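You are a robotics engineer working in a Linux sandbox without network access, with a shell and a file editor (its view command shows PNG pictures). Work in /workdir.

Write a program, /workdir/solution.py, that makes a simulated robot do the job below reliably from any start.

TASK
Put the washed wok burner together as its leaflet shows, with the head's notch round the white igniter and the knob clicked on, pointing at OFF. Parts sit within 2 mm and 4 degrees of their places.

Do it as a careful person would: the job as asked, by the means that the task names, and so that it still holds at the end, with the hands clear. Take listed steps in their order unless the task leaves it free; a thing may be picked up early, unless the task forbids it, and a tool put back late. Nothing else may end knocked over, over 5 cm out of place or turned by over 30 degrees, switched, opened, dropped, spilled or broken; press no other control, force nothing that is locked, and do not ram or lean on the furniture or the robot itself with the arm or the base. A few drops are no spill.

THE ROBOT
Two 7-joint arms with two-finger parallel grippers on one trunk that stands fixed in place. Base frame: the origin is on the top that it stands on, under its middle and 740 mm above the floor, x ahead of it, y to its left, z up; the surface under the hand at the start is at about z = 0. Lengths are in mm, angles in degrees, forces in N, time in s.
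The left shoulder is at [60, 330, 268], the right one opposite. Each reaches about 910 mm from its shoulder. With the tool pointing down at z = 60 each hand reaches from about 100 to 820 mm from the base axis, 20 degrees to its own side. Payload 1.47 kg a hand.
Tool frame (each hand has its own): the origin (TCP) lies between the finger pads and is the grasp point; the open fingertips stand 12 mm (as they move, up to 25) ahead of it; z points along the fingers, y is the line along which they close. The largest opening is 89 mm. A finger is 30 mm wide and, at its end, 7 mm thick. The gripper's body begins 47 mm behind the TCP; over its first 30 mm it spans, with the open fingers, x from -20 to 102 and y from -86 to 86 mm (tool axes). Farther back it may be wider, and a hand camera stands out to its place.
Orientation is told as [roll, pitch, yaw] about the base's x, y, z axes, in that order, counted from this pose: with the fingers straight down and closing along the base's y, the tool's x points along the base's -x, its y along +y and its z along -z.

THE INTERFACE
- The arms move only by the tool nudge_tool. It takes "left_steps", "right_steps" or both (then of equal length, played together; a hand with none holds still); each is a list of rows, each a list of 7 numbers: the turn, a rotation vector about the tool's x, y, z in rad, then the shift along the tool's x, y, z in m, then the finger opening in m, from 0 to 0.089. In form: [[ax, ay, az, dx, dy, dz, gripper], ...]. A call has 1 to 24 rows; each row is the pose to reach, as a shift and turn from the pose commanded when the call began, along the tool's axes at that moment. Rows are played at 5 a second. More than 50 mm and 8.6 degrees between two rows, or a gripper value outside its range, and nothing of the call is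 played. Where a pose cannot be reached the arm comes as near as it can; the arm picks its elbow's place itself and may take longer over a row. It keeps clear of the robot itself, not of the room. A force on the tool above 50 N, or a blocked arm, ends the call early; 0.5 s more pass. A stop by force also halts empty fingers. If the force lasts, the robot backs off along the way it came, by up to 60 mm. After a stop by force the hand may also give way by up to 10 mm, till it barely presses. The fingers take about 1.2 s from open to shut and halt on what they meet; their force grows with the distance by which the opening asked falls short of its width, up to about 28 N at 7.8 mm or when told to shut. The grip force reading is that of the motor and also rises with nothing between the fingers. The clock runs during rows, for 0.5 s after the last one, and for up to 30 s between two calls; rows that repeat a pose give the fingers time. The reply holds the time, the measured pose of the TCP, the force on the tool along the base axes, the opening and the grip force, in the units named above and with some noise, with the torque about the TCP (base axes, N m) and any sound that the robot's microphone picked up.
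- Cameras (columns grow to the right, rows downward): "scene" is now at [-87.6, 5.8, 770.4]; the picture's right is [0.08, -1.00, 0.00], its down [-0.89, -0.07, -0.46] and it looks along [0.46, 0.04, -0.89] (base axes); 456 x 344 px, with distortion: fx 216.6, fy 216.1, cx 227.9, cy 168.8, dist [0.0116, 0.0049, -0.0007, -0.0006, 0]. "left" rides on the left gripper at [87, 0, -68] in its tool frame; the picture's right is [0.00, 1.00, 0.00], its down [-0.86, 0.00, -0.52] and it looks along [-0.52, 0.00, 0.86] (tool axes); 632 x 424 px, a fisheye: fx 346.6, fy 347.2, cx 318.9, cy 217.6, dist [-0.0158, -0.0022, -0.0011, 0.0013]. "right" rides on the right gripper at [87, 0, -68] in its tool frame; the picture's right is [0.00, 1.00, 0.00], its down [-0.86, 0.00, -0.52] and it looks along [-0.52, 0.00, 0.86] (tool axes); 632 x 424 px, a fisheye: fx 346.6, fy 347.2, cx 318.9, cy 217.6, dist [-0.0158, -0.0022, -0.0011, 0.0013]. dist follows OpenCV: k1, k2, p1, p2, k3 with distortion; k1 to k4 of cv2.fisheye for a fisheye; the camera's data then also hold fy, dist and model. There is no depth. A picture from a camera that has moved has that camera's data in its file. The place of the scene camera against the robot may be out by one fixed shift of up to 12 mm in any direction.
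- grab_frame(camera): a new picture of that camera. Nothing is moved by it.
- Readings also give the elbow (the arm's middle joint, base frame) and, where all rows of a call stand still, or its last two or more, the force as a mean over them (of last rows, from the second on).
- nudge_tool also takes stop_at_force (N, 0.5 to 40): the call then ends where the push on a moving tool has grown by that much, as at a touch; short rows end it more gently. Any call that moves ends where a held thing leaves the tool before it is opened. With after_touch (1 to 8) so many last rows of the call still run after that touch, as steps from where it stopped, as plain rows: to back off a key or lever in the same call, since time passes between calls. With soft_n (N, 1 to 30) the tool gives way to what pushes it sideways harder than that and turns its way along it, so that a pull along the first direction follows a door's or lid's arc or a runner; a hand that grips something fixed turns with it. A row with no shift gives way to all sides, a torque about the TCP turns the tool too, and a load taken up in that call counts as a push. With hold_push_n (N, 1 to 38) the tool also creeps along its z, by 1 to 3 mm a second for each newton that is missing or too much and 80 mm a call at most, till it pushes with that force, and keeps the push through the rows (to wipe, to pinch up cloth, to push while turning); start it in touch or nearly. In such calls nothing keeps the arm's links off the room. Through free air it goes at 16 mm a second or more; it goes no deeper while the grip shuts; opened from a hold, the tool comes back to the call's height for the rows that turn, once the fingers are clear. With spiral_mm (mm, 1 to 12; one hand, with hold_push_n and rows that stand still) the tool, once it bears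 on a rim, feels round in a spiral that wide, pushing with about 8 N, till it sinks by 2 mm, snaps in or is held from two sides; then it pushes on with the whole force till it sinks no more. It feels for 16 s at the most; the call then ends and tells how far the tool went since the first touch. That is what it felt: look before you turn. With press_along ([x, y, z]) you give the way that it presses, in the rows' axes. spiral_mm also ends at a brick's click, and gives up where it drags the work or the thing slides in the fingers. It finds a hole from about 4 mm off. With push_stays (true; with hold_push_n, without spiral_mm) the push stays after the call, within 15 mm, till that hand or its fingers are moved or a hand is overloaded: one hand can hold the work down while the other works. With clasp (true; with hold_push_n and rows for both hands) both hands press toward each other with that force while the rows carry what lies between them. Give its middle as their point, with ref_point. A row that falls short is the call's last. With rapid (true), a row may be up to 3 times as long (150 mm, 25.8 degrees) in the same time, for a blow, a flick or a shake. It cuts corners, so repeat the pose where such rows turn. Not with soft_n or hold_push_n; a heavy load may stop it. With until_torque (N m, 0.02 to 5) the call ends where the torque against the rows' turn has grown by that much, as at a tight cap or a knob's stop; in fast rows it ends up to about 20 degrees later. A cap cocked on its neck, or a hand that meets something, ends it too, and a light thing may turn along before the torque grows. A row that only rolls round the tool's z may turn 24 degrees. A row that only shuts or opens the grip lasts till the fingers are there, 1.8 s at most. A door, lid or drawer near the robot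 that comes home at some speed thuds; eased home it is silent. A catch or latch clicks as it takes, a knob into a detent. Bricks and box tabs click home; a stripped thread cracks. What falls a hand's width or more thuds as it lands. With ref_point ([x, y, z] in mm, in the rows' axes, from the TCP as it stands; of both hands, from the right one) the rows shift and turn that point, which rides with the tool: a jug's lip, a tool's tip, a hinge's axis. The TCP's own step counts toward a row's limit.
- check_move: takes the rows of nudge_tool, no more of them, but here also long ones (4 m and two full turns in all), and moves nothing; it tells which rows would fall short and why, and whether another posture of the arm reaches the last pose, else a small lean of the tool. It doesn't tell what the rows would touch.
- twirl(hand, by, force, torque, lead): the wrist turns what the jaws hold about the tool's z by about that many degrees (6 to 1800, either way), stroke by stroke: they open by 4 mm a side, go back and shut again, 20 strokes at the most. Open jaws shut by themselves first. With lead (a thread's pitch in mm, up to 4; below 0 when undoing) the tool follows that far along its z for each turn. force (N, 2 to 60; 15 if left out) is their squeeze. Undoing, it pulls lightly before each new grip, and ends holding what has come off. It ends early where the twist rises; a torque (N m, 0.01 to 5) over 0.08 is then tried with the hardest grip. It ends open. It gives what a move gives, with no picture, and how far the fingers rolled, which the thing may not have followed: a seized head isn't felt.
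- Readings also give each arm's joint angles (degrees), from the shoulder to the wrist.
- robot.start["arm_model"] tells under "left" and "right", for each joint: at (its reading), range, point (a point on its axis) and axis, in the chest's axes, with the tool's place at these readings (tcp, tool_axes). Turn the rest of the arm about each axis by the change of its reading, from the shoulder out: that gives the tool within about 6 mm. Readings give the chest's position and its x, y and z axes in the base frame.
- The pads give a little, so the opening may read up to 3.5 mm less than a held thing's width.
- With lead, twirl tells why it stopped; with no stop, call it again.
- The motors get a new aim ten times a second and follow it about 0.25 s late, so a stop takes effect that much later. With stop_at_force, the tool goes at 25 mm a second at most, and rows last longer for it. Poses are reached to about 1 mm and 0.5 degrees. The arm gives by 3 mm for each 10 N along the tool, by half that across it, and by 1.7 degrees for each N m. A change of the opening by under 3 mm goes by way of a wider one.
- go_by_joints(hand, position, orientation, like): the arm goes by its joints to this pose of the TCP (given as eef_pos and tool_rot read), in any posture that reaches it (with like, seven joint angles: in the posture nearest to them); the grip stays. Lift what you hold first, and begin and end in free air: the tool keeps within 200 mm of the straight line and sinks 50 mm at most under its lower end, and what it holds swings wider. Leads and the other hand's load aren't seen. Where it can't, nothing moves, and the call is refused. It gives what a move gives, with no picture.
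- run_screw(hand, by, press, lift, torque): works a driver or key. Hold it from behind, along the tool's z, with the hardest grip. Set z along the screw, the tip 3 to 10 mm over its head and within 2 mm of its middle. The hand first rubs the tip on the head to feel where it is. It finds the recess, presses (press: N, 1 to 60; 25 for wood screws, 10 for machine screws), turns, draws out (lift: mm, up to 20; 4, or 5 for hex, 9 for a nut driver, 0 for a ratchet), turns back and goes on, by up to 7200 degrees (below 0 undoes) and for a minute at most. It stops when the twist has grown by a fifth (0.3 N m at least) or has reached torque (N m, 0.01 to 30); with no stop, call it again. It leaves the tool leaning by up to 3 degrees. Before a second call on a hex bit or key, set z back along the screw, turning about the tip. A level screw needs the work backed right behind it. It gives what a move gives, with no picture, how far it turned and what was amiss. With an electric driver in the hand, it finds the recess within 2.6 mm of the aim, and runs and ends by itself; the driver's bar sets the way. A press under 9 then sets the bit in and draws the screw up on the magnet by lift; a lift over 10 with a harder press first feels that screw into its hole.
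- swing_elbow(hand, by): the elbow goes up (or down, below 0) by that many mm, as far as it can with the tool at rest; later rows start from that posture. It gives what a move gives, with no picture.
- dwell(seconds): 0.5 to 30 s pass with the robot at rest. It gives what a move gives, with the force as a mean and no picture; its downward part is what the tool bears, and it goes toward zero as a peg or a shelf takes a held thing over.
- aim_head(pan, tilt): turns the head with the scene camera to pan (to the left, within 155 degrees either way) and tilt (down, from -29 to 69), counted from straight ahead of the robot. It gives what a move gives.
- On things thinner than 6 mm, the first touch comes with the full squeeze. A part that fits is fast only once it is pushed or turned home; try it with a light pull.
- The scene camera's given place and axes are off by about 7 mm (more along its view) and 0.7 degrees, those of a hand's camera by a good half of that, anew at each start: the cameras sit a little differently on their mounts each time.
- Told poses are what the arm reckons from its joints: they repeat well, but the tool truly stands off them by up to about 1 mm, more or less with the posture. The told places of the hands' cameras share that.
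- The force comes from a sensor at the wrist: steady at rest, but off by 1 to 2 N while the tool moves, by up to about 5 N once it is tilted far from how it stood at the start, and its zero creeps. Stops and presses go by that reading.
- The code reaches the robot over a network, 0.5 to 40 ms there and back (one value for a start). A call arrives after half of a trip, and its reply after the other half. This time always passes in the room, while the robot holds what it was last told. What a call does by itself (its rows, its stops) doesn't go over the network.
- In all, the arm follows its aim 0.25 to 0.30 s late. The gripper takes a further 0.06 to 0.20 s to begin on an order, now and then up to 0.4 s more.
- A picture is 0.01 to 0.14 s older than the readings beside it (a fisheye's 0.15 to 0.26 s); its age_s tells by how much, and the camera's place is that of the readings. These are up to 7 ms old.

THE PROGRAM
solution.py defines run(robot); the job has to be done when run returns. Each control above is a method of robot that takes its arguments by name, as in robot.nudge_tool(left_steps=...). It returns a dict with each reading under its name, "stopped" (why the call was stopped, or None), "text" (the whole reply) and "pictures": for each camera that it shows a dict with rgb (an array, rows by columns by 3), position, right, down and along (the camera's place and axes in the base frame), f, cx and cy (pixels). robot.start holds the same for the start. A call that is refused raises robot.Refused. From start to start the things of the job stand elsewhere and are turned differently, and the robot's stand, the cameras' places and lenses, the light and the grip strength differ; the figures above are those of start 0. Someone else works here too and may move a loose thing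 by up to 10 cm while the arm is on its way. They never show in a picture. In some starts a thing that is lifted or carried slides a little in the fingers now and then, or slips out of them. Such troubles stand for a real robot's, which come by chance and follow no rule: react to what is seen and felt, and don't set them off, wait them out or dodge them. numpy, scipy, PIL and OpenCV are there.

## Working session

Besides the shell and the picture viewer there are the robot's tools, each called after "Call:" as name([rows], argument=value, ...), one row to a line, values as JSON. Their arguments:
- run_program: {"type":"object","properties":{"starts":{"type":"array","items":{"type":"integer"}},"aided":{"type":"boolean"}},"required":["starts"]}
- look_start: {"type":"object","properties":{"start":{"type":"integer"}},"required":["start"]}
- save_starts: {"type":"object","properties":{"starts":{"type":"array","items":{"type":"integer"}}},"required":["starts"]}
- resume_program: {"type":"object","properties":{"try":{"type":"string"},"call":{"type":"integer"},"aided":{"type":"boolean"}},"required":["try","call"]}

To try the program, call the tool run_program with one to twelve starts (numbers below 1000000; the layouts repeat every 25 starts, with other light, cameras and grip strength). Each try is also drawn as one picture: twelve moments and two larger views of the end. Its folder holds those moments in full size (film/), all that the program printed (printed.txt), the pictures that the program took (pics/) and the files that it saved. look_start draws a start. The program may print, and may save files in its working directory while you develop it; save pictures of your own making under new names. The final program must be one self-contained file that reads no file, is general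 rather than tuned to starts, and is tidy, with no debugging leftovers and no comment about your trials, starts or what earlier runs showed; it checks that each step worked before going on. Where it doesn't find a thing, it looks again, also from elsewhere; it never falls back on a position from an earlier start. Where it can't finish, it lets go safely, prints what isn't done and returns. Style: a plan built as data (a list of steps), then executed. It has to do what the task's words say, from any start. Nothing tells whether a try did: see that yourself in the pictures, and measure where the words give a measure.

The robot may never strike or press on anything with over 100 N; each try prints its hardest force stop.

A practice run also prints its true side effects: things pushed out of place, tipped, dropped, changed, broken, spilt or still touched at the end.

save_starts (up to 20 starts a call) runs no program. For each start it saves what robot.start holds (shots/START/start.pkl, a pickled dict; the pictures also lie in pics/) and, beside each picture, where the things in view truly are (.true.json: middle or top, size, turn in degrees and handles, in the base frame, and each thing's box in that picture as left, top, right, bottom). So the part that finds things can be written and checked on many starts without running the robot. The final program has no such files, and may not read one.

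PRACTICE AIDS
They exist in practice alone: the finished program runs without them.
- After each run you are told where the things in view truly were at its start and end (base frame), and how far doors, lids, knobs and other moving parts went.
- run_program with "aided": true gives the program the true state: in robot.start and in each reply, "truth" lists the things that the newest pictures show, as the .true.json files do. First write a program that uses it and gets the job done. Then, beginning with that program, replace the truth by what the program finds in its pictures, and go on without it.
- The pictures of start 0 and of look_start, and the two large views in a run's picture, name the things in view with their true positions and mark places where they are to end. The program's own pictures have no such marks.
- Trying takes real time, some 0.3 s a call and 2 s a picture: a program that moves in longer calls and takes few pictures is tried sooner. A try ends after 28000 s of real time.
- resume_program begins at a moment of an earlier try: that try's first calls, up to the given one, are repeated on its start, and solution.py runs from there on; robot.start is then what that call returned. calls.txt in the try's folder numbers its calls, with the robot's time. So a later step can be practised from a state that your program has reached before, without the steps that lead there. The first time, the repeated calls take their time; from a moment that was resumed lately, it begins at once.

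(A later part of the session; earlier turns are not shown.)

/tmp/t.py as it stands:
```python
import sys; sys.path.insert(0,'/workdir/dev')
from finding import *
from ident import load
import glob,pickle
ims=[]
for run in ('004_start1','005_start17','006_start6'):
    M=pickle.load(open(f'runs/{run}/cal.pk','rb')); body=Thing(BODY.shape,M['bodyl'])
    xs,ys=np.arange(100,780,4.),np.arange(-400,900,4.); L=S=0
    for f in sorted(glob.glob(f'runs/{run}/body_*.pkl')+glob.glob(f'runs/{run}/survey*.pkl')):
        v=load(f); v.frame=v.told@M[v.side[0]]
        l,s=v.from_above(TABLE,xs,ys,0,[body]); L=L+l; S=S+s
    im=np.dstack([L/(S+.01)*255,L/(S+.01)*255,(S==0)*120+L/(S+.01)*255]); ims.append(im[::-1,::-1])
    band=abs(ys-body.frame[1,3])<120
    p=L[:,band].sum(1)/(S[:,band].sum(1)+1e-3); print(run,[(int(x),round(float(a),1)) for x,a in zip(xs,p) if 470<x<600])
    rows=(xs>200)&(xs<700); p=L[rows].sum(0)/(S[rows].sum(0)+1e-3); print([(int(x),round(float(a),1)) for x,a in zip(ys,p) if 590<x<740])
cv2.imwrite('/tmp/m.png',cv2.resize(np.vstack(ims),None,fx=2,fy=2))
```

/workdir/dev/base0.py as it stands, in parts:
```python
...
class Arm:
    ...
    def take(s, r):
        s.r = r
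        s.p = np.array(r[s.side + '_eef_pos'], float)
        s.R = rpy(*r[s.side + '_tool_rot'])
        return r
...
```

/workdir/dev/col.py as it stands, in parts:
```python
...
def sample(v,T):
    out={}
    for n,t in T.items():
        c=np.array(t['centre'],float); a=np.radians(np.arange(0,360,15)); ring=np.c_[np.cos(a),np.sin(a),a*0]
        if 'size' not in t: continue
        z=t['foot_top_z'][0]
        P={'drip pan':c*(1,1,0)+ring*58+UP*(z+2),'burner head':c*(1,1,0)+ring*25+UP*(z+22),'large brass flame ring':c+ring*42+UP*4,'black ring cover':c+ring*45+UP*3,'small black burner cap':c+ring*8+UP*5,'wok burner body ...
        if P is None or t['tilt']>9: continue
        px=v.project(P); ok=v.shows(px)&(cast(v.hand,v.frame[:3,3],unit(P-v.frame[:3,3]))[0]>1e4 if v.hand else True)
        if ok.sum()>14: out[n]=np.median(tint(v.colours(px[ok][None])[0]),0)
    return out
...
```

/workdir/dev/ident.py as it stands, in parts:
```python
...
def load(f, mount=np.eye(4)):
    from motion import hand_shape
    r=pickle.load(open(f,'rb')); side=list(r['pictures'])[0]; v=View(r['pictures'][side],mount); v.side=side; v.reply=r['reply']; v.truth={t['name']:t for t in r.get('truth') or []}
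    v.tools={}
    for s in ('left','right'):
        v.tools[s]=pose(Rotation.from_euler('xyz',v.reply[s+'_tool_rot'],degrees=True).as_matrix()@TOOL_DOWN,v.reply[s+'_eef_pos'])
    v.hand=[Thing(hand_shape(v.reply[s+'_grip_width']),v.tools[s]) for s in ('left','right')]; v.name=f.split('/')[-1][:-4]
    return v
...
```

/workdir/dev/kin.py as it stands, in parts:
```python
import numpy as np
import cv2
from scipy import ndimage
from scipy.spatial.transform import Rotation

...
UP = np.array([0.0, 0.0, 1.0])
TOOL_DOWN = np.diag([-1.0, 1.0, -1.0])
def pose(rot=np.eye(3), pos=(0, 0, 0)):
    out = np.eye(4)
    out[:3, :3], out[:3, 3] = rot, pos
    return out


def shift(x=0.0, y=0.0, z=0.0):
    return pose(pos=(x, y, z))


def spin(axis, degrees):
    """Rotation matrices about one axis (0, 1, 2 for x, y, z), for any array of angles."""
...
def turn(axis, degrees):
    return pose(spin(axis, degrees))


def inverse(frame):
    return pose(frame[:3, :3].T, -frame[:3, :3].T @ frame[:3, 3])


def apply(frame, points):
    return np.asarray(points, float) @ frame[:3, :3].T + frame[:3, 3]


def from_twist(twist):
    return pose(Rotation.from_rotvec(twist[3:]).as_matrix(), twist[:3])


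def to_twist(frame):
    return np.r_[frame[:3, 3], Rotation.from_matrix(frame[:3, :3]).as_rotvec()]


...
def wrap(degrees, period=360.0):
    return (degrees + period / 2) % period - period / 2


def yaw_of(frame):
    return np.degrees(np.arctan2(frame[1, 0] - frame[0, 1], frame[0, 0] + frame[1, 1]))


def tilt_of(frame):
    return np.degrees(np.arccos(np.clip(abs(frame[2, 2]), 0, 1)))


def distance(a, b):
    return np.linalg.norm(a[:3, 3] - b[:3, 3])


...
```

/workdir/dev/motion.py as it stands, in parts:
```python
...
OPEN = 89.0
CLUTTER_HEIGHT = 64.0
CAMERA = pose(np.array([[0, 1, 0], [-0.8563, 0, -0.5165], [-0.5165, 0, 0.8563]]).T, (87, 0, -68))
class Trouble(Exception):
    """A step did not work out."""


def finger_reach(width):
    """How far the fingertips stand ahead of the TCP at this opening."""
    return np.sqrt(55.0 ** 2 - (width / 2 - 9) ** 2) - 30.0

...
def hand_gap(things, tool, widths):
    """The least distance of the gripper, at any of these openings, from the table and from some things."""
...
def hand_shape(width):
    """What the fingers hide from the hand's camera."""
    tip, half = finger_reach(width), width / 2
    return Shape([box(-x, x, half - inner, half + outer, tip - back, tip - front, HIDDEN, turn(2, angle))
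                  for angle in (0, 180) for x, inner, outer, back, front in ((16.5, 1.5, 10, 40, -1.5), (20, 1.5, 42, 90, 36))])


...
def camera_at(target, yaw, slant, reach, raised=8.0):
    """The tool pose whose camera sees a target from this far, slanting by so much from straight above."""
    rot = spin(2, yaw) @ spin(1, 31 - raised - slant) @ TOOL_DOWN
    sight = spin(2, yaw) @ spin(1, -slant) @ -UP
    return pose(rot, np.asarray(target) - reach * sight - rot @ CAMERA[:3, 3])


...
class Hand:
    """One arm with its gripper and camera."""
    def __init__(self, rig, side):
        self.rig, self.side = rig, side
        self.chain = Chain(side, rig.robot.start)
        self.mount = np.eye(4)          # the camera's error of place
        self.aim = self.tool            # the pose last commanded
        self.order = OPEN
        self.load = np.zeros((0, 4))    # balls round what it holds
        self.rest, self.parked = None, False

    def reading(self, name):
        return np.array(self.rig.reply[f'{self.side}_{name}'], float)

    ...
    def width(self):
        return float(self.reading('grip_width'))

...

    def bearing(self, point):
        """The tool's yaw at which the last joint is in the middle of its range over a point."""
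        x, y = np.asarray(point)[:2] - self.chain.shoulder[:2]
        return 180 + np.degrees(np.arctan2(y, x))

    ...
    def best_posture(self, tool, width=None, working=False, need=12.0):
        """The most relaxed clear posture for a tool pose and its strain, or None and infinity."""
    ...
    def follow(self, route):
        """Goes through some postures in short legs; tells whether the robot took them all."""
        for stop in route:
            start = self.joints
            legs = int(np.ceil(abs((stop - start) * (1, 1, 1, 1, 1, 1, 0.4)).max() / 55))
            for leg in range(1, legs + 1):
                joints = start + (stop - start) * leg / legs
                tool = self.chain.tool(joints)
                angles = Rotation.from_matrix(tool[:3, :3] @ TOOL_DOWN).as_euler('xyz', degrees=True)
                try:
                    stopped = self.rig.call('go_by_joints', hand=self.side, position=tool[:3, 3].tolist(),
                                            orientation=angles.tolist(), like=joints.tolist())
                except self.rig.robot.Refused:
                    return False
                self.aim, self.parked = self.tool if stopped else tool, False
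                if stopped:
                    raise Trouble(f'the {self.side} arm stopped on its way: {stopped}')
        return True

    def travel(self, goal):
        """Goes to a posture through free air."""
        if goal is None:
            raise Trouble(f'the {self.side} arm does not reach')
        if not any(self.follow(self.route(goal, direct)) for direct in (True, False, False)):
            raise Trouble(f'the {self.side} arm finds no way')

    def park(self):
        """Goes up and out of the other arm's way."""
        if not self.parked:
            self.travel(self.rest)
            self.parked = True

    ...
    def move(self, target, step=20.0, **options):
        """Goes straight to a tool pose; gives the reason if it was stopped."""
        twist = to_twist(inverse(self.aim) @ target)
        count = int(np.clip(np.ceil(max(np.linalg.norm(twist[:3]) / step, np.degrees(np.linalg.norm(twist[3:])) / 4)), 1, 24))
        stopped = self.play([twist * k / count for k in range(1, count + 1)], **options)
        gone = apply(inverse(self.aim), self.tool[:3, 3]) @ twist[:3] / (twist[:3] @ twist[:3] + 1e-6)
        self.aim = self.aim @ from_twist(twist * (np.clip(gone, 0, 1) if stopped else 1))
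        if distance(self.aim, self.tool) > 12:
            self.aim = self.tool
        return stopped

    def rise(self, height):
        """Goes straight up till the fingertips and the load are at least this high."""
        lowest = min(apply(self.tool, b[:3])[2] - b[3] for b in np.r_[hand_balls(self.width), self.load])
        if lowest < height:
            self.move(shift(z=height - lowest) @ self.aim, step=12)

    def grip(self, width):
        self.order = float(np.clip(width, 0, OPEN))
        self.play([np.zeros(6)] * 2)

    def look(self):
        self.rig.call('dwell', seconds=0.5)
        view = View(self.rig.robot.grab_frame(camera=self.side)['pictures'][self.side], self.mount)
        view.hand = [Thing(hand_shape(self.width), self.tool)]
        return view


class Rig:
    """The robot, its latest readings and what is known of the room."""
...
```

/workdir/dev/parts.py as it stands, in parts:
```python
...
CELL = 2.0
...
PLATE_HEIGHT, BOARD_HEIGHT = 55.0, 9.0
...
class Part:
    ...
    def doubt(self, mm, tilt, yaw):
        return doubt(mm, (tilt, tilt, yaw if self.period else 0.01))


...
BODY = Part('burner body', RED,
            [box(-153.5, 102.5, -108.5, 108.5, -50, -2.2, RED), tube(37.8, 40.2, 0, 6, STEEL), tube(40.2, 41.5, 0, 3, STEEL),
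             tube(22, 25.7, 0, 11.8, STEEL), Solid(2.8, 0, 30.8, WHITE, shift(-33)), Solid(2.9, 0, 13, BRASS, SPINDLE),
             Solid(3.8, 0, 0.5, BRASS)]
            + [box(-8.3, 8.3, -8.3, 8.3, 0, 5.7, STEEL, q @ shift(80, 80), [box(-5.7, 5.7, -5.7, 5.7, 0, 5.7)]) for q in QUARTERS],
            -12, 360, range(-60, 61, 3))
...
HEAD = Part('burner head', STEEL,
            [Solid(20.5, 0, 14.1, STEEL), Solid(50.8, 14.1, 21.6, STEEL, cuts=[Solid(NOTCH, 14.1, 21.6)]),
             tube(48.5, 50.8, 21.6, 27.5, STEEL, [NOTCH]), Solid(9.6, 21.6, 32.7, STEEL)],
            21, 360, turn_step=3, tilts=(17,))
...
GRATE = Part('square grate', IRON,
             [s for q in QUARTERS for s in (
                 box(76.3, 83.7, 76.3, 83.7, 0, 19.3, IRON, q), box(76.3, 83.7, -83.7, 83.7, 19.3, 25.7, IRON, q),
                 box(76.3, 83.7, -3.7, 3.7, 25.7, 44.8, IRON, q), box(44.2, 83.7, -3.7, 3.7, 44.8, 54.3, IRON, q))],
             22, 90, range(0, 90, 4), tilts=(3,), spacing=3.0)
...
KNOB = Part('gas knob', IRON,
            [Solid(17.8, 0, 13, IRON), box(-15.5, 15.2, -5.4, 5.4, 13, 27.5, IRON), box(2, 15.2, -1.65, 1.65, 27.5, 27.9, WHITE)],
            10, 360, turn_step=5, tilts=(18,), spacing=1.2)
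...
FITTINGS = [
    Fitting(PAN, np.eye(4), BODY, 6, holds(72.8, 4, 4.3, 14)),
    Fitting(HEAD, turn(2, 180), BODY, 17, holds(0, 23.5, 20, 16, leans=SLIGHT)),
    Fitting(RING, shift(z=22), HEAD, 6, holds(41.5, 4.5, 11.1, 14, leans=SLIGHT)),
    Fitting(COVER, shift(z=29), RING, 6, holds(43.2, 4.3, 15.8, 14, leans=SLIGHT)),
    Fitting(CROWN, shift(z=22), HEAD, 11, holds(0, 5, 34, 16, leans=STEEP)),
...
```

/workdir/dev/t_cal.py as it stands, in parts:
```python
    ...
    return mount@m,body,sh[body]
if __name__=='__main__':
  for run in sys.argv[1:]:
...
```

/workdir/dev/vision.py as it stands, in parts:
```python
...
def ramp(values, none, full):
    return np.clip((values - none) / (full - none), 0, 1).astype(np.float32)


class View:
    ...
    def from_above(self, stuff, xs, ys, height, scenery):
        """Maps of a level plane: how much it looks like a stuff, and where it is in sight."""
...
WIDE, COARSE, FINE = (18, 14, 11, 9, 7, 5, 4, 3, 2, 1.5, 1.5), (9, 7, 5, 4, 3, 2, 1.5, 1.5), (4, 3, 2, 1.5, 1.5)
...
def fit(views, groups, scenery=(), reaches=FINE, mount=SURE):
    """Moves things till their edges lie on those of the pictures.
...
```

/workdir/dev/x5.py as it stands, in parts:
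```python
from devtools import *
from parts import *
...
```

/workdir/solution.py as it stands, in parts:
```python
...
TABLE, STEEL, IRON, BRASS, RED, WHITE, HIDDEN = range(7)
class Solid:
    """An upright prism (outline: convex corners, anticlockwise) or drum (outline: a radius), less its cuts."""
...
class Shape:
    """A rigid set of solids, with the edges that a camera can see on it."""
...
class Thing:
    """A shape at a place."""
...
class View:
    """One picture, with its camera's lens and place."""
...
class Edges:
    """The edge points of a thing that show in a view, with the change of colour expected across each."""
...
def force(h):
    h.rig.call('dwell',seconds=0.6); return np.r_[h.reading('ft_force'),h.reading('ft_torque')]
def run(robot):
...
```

View /tmp/m.png

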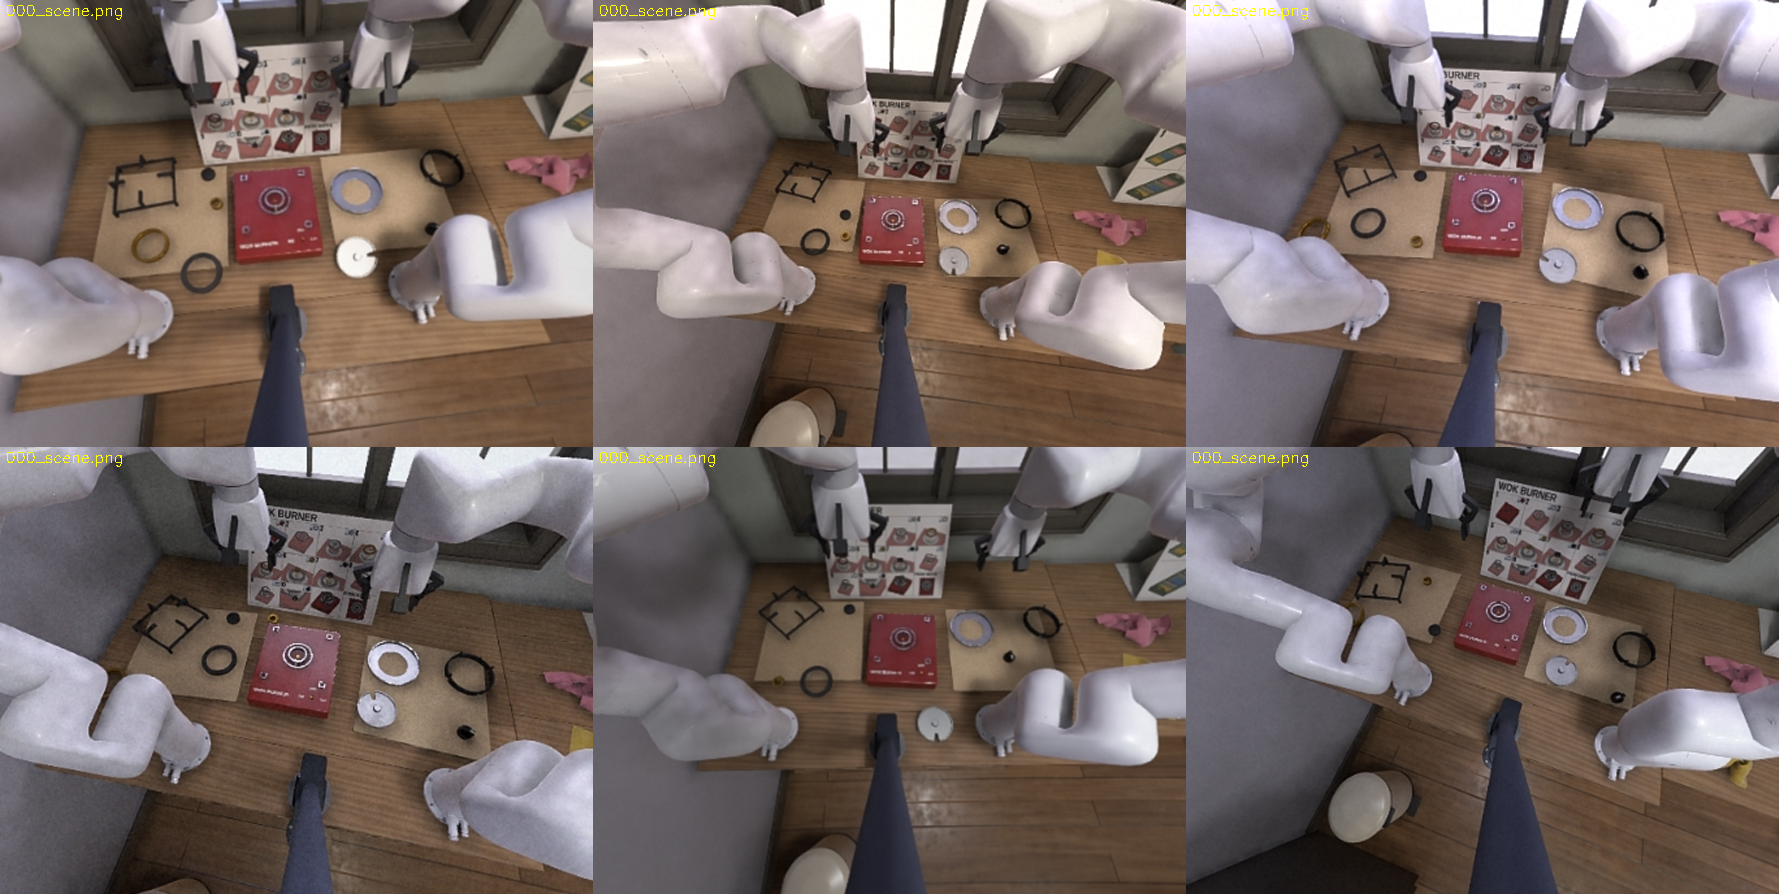

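```bash
cd /workdir; ls runs/*/cal.pk; sed -i "s/M=pickle.load(open(f'runs\/{run}\/cal.pk','rb')); body=Thing(BODY.shape,M\['bodyl'\])/b=load(sorted(glob.glob(f'runs\/{run}\/body_*.pkl'))[0]).truth['wok burner body']; body=Thing(BODY.shape,shift(*b['centre'][:2],55)@turn(2,b['yaw']+90)@shift(18))/; s/; v.frame=v.told@M\[v.side\[0\]\]//" /tmp/t.py; python3 /tmp/t.py
```

```text
runs/005_start17/cal.pk
runs/006_start6/cal.pk
runs/009_start6/cal.pkTraceback (most recent call last):
  File "/tmp/t.py", line 7, in <module>
    b=load(sorted(glob.glob(f'runs/{run}/body_*.pkl'))[0]).truth['wok burner body']; body=Thing(BODY.shape,shift(*b['centre'][:2],55)@turn(2,b['yaw']+90)@shift(18))
           ~~~~~~~~~~~~~~~~~~~~~~~~~~~~~~~~~~~~~~~~~~~^^^
IndexError: list index out of range
```

```bash
cd /workdir; sed -i "s/'004_start1',//" /tmp/t.py; python3 /tmp/t.py
```

```text
005_start17 [(472, 1.0), (476, 1.0), (480, 1.0), (484, 1.0), (488, 1.0), (492, 1.0), (496, 1.0), (500, 1.0), (504, 1.0), (508, 1.0), (512, 1.0), (516, 1.0), (520, 0.9), (524, 0.9), (528, 0.9), (532, 0.9), (536, 1.0), (540, 1.0), (544, 1.0), (548, 1.0), (552, 0.6), (556, 0.5), (560, 0.2), (564, 0.2), (568, 0.1), (572, 0.2), (576, 0.2), (580, 0.2), (584, 0.2), (588, 0.2), (592, 0.2), (596, 0.3)]
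[(592, 1.0), (596, 1.0), (600, 1.0), (604, 1.0), (608, 0.9), (612, 0.8), (616, 0.7), (620, 0.6), (624, 0.6), (628, 0.5), (632, 0.5), (636, 0.5), (640, 0.4), (644, 0.2), (648, 0.1), (652, 0.0), (656, 0.0), (660, 0.0), (664, 0.0), (668, 0.0), (672, 0.0), (676, 0.0), (680, 0.0), (684, 0.0), (688, 0.0), (692, 0.0), (696, 0.0), (700, 0.0), (704, 0.0), (708, 0.0), (712, 0.0), (716, 0.0), (720, 0.0), (724, 0.0), (728, 0.0), (732, 0.0), (736, 0.0)]
006_start6 [(472, 0.7), (476, 1.0), (480, 1.0), (484, 0.9), (488, 1.0), (492, 1.0), (496, 0.7), (500, 0.9), (504, 1.0), (508, 1.0), (512, 1.0), (516, 1.0), (520, 1.0), (524, 1.0), (528, 1.0), (532, 1.0), (536, 1.0), (540, 0.8), (544, 0.2), (548, 0.0), (552, 0.1), (556, 0.3), (560, 0.4), (564, 0.4), (568, 0.4), (572, 0.4), (576, 0.4), (580, 0.4), (584, 0.4), (588, 0.4), (592, 0.4), (596, 0.4)]
[(592, 0.6), (596, 0.5), (600, 0.5), (604, 0.5), (608, 0.5), (612, 0.5), (616, 0.4), (620, 0.3), (624, 0.2), (628, 0.1), (632, 0.1), (636, 0.0), (640, 0.0), (644, 0.0), (648, 0.0), (652, 0.0), (656, 0.0), (660, 0.0), (664, 0.0), (668, 0.0), (672, 0.0), (676, 0.0), (680, 0.0), (684, 0.0), (688, 0.0), (692, 0.0), (696, 0.0), (700, 0.0), (704, 0.0), (708, 0.0), (712, 0.0), (716, 0.0), (720, 0.0), (724, 0.0), (728, 0.0), (732, 0.0), (736, 0.0)][ WARN:0@4.642] global loadsave.cpp:1063 imwrite_ Unsupported depth image for selected encoder is fallbacked to CV_8U.
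```

```bash
cd /workdir; cat > dev/finding.py <<'E'
from parts import *
# ---------------------------------------------------------------- finding things


def spot(view, part, base, scenery, near=None, radius=200.0):
    """The likeliest places of a part in a picture, if it lies on this height: a list of likeness and frame."""
    centre, size = ((370, 0), (400, 900)) if near is None else (near[:2], (radius + part.radius,) * 2)
    xs, ys = (np.arange(c - s, c + s, CELL) for c, s in zip(centre, size))
    looks, seen = view.from_above(part.stuff, xs, ys, base + part.level, scenery)
    rows, columns = (np.flatnonzero(seen.any(axis)) for axis in (1, 0))
    if not len(rows):
        return []
    window = slice(max(rows[0] - 40, 0), rows[-1] + 40), slice(max(columns[0] - 40, 0), columns[-1] + 40)
    xs, ys, looks, seen = xs[window[0]], ys[window[1]], looks[window], seen[window]
    scores = []
    for stencils in part.stencils.values():
        sums = [[cv2.filter2D(layer, -1, stencil, borderType=cv2.BORDER_CONSTANT) for layer in (looks, seen)]
                for stencil in stencils]
        (inside, shown), (outside, round_it) = sums
        scores.append((inside / (shown + 0.01) - outside / (round_it + 0.01)) * ramp(np.minimum(shown, round_it), 0.2, 0.8))
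    best, yaws = np.max(scores, 0), np.array(list(part.stencils))[np.argmax(scores, 0)]
    peaks = np.argwhere((best == ndimage.maximum_filter(best, 15)) & (best > 0.15))
    found = [(best[i, j], shift(xs[i], ys[j], base) @ turn(2, yaws[i, j])) for i, j in peaks]
    return sorted(found, key=lambda entry: -entry[0])[:3]


def bare_table_ends(views, scenery, xs, ys, axis, least):
    """How far along x or y a strip of the table is seen to be bare wood over more than some share of its width."""
    looks, seen = np.sum([view.from_above(TABLE, xs, ys, 0.0, scenery) for view in views], 0)
    evidence = ((looks - least * seen) / np.maximum(seen, 1)).sum(1 - axis)
    return (xs, ys)[axis][np.cumsum(evidence).argmax()]


def slide(view, thing, scenery, reach=6.0):
    """Shifts a thing on the level to where its edges agree best with a picture, and tells how well."""
    edges = Edges(view, thing, scenery + [thing])
    if len(edges.local) < 20:
        return 0.0
    steps = np.arange(-reach, reach + 0.1, 1.2)
    shifts = np.stack(np.meshgrid(steps, steps, 0), -1).reshape(-1, 3)
    support = edges.support(shifts)
    thing.frame = shift(*shifts[support.argmax()]) @ thing.frame
    return support.max()


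def refit(views, thing, spread, scenery, reaches=FINE):
    """A thing fitted to some pictures, and the least share of it that one of them bears out."""
    thing = Thing(thing.shape, thing.frame)
    return thing, fit(views, [([thing], spread)], scenery, reaches)[1][thing].min()


def follow(views, part, thing, scenery):
    """Refits a part that most likely is where it was, but may have slid or tipped."""
    stayed = refit(views, thing, part.doubt(1.5, 2.5, 2.5), scenery)
    slid = refit(views, thing, part.doubt(6, 8, 8), scenery, WIDE)
    return slid if slid[1] > stayed[1] + 0.06 else stayed


def best_turn(views, part, thing, scenery):
    """Turns a nearly round part about its axis to where its marks show in the pictures."""
    def agreement(angle):
        turned = Thing(part.marks, thing.frame @ turn(2, angle))
        found = [Edges(view, turned, scenery + [Thing(part.shape, turned.frame)]) for view in views]
        return sum(edges.support(np.zeros((1, 3)))[0] * len(edges.local) for edges in found if len(edges.local))
    thing.frame = thing.frame @ turn(2, max(np.arange(0, part.period, part.turn_step), key=agreement))


def examine(views, part, rough, scenery, bases, tilts):
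    """The full pose of a part that was spotted in the first view, and the least share of it borne out."""
    eye, middle = views[0].frame[:3, 3], apply(rough, UP * part.level)
    lies = [shift(z=base) for base in bases]
    lies += [turn(2, way) @ shift(z=bases[0] + part.foot * np.sin(np.radians(tilt))) @ turn(0, tilt) @ turn(2, -way)
             for tilt in tilts for way in range(0, 360, 45)]
    guesses = []
    for lie in lies:
        lie = lie @ turn(2, yaw_of(rough))
        lifted = apply(lie, UP * part.level)
        on_ray = middle + (eye - middle) * (lifted[2] - middle[2]) / (eye[2] - middle[2])
        thing = Thing(part.shape, shift(*(on_ray - lifted)) @ lie)
        guesses.append((slide(views[0], thing, scenery), thing))
    flat, leaning = guesses[:len(bases)], sorted(guesses[len(bases):], key=lambda entry: -entry[0])[:3]
    level, free = part.doubt((6, 6, 0.7), 0.5, 6), part.doubt((6, 6, 5), 5, 6)
    results = [(*refit(views, thing, level, scenery, COARSE[2:]), level, 0.03) for _, thing in flat]
    results += [(*refit(views, thing, free, scenery, COARSE[2:]), free, 0.0) for _, thing in leaning]
    thing, share, spread, _ = max(results, key=lambda entry: entry[1] + entry[3])
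    if part.marks:
        best_turn(views, part, thing, scenery)
        return refit(views, thing, spread, scenery)
    return thing, share


def calibrate(views, rough):
    """From views all round the body: the camera's error of place, the body's frame and the mean share borne out."""
    frames = []
    for view in views:
        body = Thing(BODY.shape, rough)
        slide(view, body, [], 18)
        frames.append(refit([view], body, doubt(8, 2), [], COARSE)[0].frame)

    def misses(x):
        mount, back = from_twist(x[:6]), inverse(rough @ from_twist(x[6:]))
        gaps = [to_twist(back @ view.told @ mount @ inverse(view.frame) @ frame) for view, frame in zip(views, frames)]
        return np.r_[(np.array(gaps) / doubt(1, 0.4)).ravel(), x[:6] / doubt(8, 1), x[6:] / doubt((50, 50, 0.3), (0.1, 0.1, 10))]
    x = least_squares(misses, np.zeros(12), loss='soft_l1').x
    body = Thing(BODY.shape, rough @ from_twist(x[6:]))
    for view in views:
        view.frame = view.told @ from_twist(x[:6])
    rest, shares = fit(views, [([body], doubt((5, 5, 0.2), (0.1, 0.1, 3)))], mount=doubt(3, 0.5))
    for view in views:
        view.frame = view.frame @ rest
    return from_twist(x[:6]) @ rest, body.frame, shares[body].mean()
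E
cat > dev/job.py <<'E'
from finding import *
# ---------------------------------------------------------------- the job

FINGER_ROOM = 1.7       # the least gap between a finger and anything but the part that it holds
TOUCH = 4.0             # the force that counts as a touch
RELEASE = 6.0           # how far the fingers open to let go
LEAST_SHARE = 0.35      # of a part's edges that a picture has to bear out


def wedge(foot, middle):
    """The space of the leaflet, which leans back behind the burner."""
    return Thing(Shape([Solid([(0, 0), (200, 0), (200, 270), (95, 270)], -300, 300, HIDDEN, turn(0, 90))]), shift(foot, middle))


class Job:
    """What is known of the burner and its parts, and the steps that put it together."""

    def __init__(self, robot):
        self.rig = Rig(robot)
        self.room, self.hands = self.rig.room, self.rig.hands
        self.stands = [Thing(Shape([Solid(65, 0, 12), Solid(48, 0, 270)]), shift(*hand.chain.shoulder[:2]))
                       for hand in self.hands.values()] + [Thing(Shape([Solid(55, 0, 60), Solid(30, 0, 700)]), shift(10))]
        self.body = None        # the body's frame
        self.fitted = {}        # part: its frame in the body's
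        self.loose = {}         # part: where it was last seen
        self.views = []         # pictures of the table from before anything was moved

    # ------------------------------------------------------------ the scene

    def assembly(self, body=None):
        body = self.body if body is None else body
        return [Thing(BODY.shape, body)] + [Thing(part.shape, body @ frame) for part, frame in self.fitted.items()]

    def scenery(self, without=None):
        return (self.stands + [self.room.tall['leaflet']] + self.assembly()
                + [thing for part, thing in self.loose.items() if part is not without])

    def update_room(self):
        drums = [Solid(40, 0, 31)] + [Solid(p.radius, 0, frame[2, 3] + p.height, frame=shift(*frame[:2, 3]))
                                      for p, frame in self.fitted.items()]
        self.room.tall['burner'] = Thing(Shape(drums), self.body)
        self.ceiling = self.body[2, 3] + max(drum.high for drum in drums) + 18

    def use(self, hand):
        hand.other.park()
        return hand

    def look_at(self, target, yaw, slant, reach, hands=None, leeway=30.0):
        """Looks at a place from about this side and this far, with a hand that can; yaw None leaves the side free."""
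        options = []
        for hand in hands or self.hands.values():
            for aside, extra in product((0, -0.5, 0.5, -1, 1, -2, 2), (0, 25, 55, 90)):
                tool = camera_at(target, (hand.bearing(target) if yaw is None else yaw) + aside * leeway, slant, reach + extra)
                joints, strain = hand.best_posture(tool, OPEN)
                options.append((strain + aside ** 2 + (extra / 30) ** 2 + 2 * (not hand.other.parked), hand, joints))
        _, hand, joints = min(options, key=lambda entry: entry[0])
        self.use(hand).travel(joints)
        return hand.look()

    # ------------------------------------------------------------ getting to know the place

    def find_body(self):
        """Finds the body roughly, and with it what the arms have to keep clear of at first."""
        view = View(self.rig.robot.start['pictures']['scene'])
        for pan in (0, 25, -25, None):
            found = spot(view, BODY, PLATE_HEIGHT, [])
            if found:
                break
            if pan is None:
                raise Trouble('the burner is not in sight')
            self.rig.call('aim_head', pan=pan, tilt=60)
            view = View(self.rig.robot.grab_frame(camera='scene')['pictures']['scene'])
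        self.body = found[0][1]
        edge = bare_table_ends([view], [], np.arange(200, 700, 4.0), np.arange(400, 1000, 4.0), 1, 0.12)
        self.room.left_wall = max(self.room.left_wall, edge - 35)
        self.room.tall['leaflet'] = wedge(self.body[0, 3] + 120, self.body[1, 3])
        self.update_room()

    def calibrate_camera(self, side):
        """Finds the body exactly, and how a hand's camera really sits, from views all round."""
        hand = self.hands[side]
        for offset in (0, 30, -30):
            middle = self.body[:3, 3]
            view = self.look_at(middle, hand.bearing(middle) + offset, 10, 330, [hand])
            for _, frame in spot(view, BODY, PLATE_HEIGHT, [], middle, 120)[:1]:
                body = Thing(BODY.shape, frame)
                slide(view, body, [], 12)
                body, share = refit([view], body, doubt((8, 8, 0.1), (0.1, 0.1, 3)), [], COARSE)
                self.body = body.frame
                LOG('rough body', side, share, self.body[:3, 3], yaw_of(self.body))  #dev
            self.update_room()
            middle = self.body[:3, 3]
            views = [self.look_at(middle, hand.bearing(middle) + offset / 2 + yaw, slant, 210, [hand], 15)
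                     for yaw, slant in ((45, 15), (135, 35), (-45, 35), (-135, 15))]
            mount, body, share = calibrate(views, self.body)
            LOG('calibrated', side, share, TW(mount), 'body', body[:3, 3], yaw_of(body), tilt_of(body))  #dev
            if share > 0.5:
                view.frame, hand.mount, self.body = view.told @ mount, mount, body
                self.views += [view] + views
                return self.update_room()
        raise Trouble(f'the {side} camera does not make out the burner')

    def measure_room(self):
        scenery, middle = self.assembly(), self.body[1, 3]
        edge = bare_table_ends(self.views, scenery, np.arange(200, 700, 4.0), np.arange(400, 1000, 4.0), 1, 0.25)
        foot = bare_table_ends(self.views, scenery, np.arange(self.body[0, 3] + 100, 740, 3.0),
                               np.arange(middle - 120, middle + 120, 4.0), 0, 0.7)
        self.room.left_wall = max(self.room.left_wall, edge + 5)
        self.room.tall['leaflet'] = wedge(foot - 3, middle)
        LOG('room', self.room.left_wall, foot)  #dev

    def survey_views(self):
        """Vantage points that between them show the whole table: target, yaw and slant."""
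        y = self.body[1, 3]
        return [entry for side in (-1, 1) for entry in (
            ((330, y + side * 250, 0), 180, 0), ((370, y + side * 450, 0), side * 90, 15))]

    def survey(self):
        """Looks over the table and notes where the parts lie."""
        views = [self.look_at(target, yaw, slant, 420) for target, yaw, slant in self.survey_views()]
        self.views += views
        self.measure_room()
        found = [(*entry, fitting.part) for fitting in FITTINGS for entry in self.candidates(views, fitting.part)]
        for merit, thing, part in sorted(found, key=lambda entry: -entry[0]):
            LOG('  survey', part.name, round(merit, 2), ERR(part, thing))  #dev
            if merit > 0.2 and part not in self.loose and not self.taken(part, thing.frame):
                self.loose[part] = thing

    # ------------------------------------------------------------ finding a part

    def taken(self, part, frame):
        """Whether a place is that of another part of the same stuff, which could be mistaken for this one."""
        return any(other is not part and other.stuff == part.stuff and np.hypot(*(thing.frame - frame)[:2, 3]) < 20
                   for other, thing in self.loose.items())

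    def lies(self, part, frame):
        """The heights on which a part may lie at a place, and how it may lean."""
        x, y, _ = apply(inverse(self.body), frame[:3, 3])
        if max(abs(x + 25) - 128, abs(y) - 108) > 0:
            return (0.0, BOARD_HEIGHT), part.tilts
        tops = {0.0} | {round(f[2, 3] + p.height) for p, f in self.fitted.items() if np.hypot(x, y) < p.radius + part.foot}
        return self.body[2, 3] + np.array(sorted(tops)), (8, 16)

    def candidates(self, views, part, near=None, bases=(BOARD_HEIGHT / 2,)):
        """Places in some pictures that look like a part, each with its merit."""
        scenery, tried, found = self.scenery(part), [], []
        spots = [(*entry, view) for view in views for base in bases for entry in spot(view, part, base, scenery, near)]
        spots.sort(key=lambda entry: -entry[0])
        for likeness, frame, view in spots:
            fresh = all(distance(frame, other) > 20 for other in tried) and not self.taken(part, frame)
            if fresh and len(tried) < 3 and likeness > 0.55 * max([0.4] + [merit for merit, _ in found]):
                tried.append(frame)
                thing, share = examine([view], part, frame, scenery, *self.lies(part, frame))
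                found.append((likeness * share, thing))
                if likeness * share > 0.55:
                    break
        return found

    def search(self, part, near):
        """Looks for a part, first round a place and then all over the table."""
        stops = [((*near[:2], 20), None, 15, 330)] * (near is not None)
        stops += [(target, yaw + aside, slant + more, 420 - 3 * more)
                  for aside, more in ((0, 0), (60, 15)) for target, yaw, slant in self.survey_views()]
        stops += [((x, self.body[1, 3] + y, 0), 180, 20, 380) for x, y in ((330, 0), (150, 0), (150, -450), (150, 450))]
        for target, yaw, slant, reach in stops:
            try:
                view = self.look_at(target, yaw, slant, reach)
            except Trouble:
                continue
            found = self.candidates([view], part, None, (BOARD_HEIGHT / 2, PLATE_HEIGHT + 12))
            for merit, thing in sorted(found, key=lambda entry: -entry[0]):
                LOG('  search', part.name, round(merit, 2), ERR(part, thing))  #dev
                self.loose[part] = thing
                view = self.study(part, None) if merit > 0.2 else None
                if view:
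                    return view
        self.loose.pop(part, None)
        raise Lost(f'the {part.name} is not to be found')

    def study(self, part, yaw):
        """Takes a close look at where a part should be; gives the view if it is there."""
        place = self.loose[part].frame[:3, 3]
        view = self.look_at(place + UP * part.level, yaw, 32, 170 + part.radius / 2)
        return view if self.recognise(part, [view]) else None

    def recognise(self, part, views):
        """Finds a part's pose from close views, the first of which is the newest."""
        known, scenery = self.loose[part], self.scenery(part)
        thing, share = examine(views, part, known.frame, scenery, *self.lies(part, known.frame))
        if share < 0.55:
            spots = spot(views[0], part, known.frame[2, 3], scenery, known.frame[:3, 3], 110)
            for _, frame in [entry for entry in spots if not self.taken(part, entry[1])][:2]:
                other = examine(views, part, frame, scenery, *self.lies(part, frame))
                thing, share = max((thing, share), other, key=lambda entry: entry[1])
        LOG('  recognise', part.name, len(views), round(share, 2), ERR(part, thing))  #dev
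        if share > LEAST_SHARE:
            self.loose[part] = thing
        return share > LEAST_SHARE

    # ------------------------------------------------------------ planning a hold

    def leeway(self, things, tool, widths):
        """How far the tool has to stay above a pose for the fingers to be clear; None if that is too far."""
        return next((up for up in (0, 1, 2, 3, 4) if hand_gap(things, shift(z=up) @ tool, widths) > FINGER_ROOM), None)

    def seating(self, fitting, hand, grip, width):
        """The best way to seat a part that is held so: cost, turn about its axis, and height to let go at."""
        options, things = [(np.inf, None, None)], self.assembly() + [self.room.tall['leaflet']]
        for angle in range(0, 360, fitting.part.period or 15):
            tool = self.body @ fitting.seat @ turn(2, angle) @ grip
            options.append((hand.best_posture(tool, width, True)[1], angle, tool))
        best = options[0]
        for strain, angle, tool in sorted(options, key=lambda entry: entry[0]):
            if strain >= best[0]:
                return best
            drop = self.leeway(things, tool, (width, width + RELEASE))
            if drop is not None:
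                high = shift(z=self.ceiling - (self.body @ fitting.seat)[2, 3]) @ tool
                cramped = max(0, 5 - hand_gap(things, shift(z=drop) @ tool, (width + RELEASE,))) / 2
                cost = strain + drop + cramped + hand.best_posture(high, width)[1]
                best = min(best, (cost, angle, drop), key=lambda entry: entry[0])

    def hover(self, tool):
        """The pose above a hold from which the open hand looks at the part."""
        return tool @ shift(z=-(max(CLUTTER_HEIGHT + 28, tool[2, 3] + 35) - tool[2, 3] + 22) / -tool[2, 2])

    def choose(self, fitting, shunned, only=None):
        """The hand and the hold that take a part with the least strain and with room for the fingers."""
        part, frame = fitting.part, self.loose[fitting.part].frame
        things, options = self.scenery(part), []
        for hand, hold in only or product(self.hands.values(), fitting.holds):
            tool = frame @ hold.frame
            avoided = sum(6 / (1 + (np.linalg.norm(tool[:3] - other[:3], axis=0) @ (2, 2, 0, 0.05)) ** 2) for other in shunned)
            options.append((hold.cost + avoided, 0, len(options), hand, hold, tool))
        while options:
            options.sort()
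            cost, stage, number, hand, hold, tool = options.pop(0)
            if stage == 0:
                cost += hand.best_posture(tool, hold.width + hold.slack, True)[1]
            elif stage == 1:
                widths = (hold.width, hold.width + hold.slack)
                up = self.leeway(things, tool, widths)
                if up is None or hand_gap(things, tool @ shift(z=-25), widths[1:]) < FINGER_ROOM:
                    continue
                tool = shift(z=up) @ tool
                cost += 2 * up + hand.best_posture(self.hover(tool), OPEN)[1]
                cost += max(0, 15 - hand_gap(things[:3] + things[4:], tool @ shift(z=-12), widths[1:])) / 3
            elif stage == 2:
                cost += self.seating(fitting, hand, inverse(frame) @ tool, hold.width)[0]
            else:
                LOG('  choose', hand.side, 'cost %.1f hold cost %.1f' % (cost, hold.cost), 'yaw %.0f tilt %.0f' % (yaw_of(tool @ pose(TOOL_DOWN)), tilt_of(tool)))  #dev
                return hand, hold, tool
            if np.isfinite(cost):
                options.append((cost, stage + 1, number, hand, hold, tool))
        raise Trouble(f'no hand can take the {part.name} as it lies')

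    # ------------------------------------------------------------ picking up

    def approach(self, fitting, shunned):
        """Brings an open hand over a part whose pose two close views agree on; gives the hand, hold and tool pose."""
        part = fitting.part
        for _ in range(4):
            known = self.loose.get(part)
            view = known and self.study(part, self.side_view(fitting, shunned))
            view = view or self.search(part, known.frame[:3, 3] if known else None)
            for _ in range(3):
                hand, hold, planned = self.choose(fitting, shunned)
                self.use(hand).travel(hand.best_posture(self.hover(planned), OPEN)[0])
                newest = hand.look()
                if not self.recognise(part, [newest, view]):
                    self.recognise(part, [newest])
                    break
                turned = self.loose[part].frame @ hold.frame
                near = [(hand, other) for other in fitting.holds if other.width == hold.width
                        and np.linalg.norm(to_twist(inverse(planned) @ self.loose[part].frame @ other.frame) / doubt(15, 12)) < 1]
                try:
                    if near:
                        return self.choose(fitting, shunned, near)
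                except Trouble:
                    pass
        raise Trouble(f'the {part.name} does not stay put')

    def side_view(self, fitting, shunned):
        """The side to study a part from: across the way in which the hand is likely to come."""
        try:
            hand, _, tool = self.choose(fitting, shunned)
        except Trouble:
            return None
        yaw = yaw_of(tool @ pose(TOOL_DOWN))
        return yaw + 80 * np.sign(wrap(hand.bearing(tool[:3, 3]) - yaw) + 1e-6)

    def pick(self, fitting, shunned):
        """Takes a part and lifts it; gives the hand that has it."""
        part = fitting.part
        hand, hold, tool = self.approach(fitting, shunned)
        shunned.append(tool)
        hand.order = hold.width + hold.slack
        hand.move(tool @ shift(z=-part.height - 12), step=10)
        hand.grip(hand.order)
        hand.move(tool, step=4, stop_at_force=TOUCH)
        short = apply(inverse(hand.tool), tool[:3, 3])[2]
        LOG('  down', 'short %.1f' % short, TW(inverse(tool) @ hand.tool))  #dev
        if short > 4:
            raise Trouble(f'the fingers met something beside the {part.name}')
        hand.grip(0)
        LOG('  gripped', hand.width, hold.width)  #dev
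        if abs(hand.width - hold.width) > 3:
            raise Trouble(f'the fingers missed the {part.name}')
        hand.take(part, inverse(hand.tool) @ self.loose.pop(part).frame)
        hand.move(hand.aim @ shift(z=-10), step=5)
        hand.rise(self.ceiling)
        self.watch_load(hand, hand.look(), self.scenery())
        return hand

    def watch_load(self, hand, view, scenery):
        """Checks that a hand still has its part, and finds how that sits in the fingers."""
        hand.check_load()
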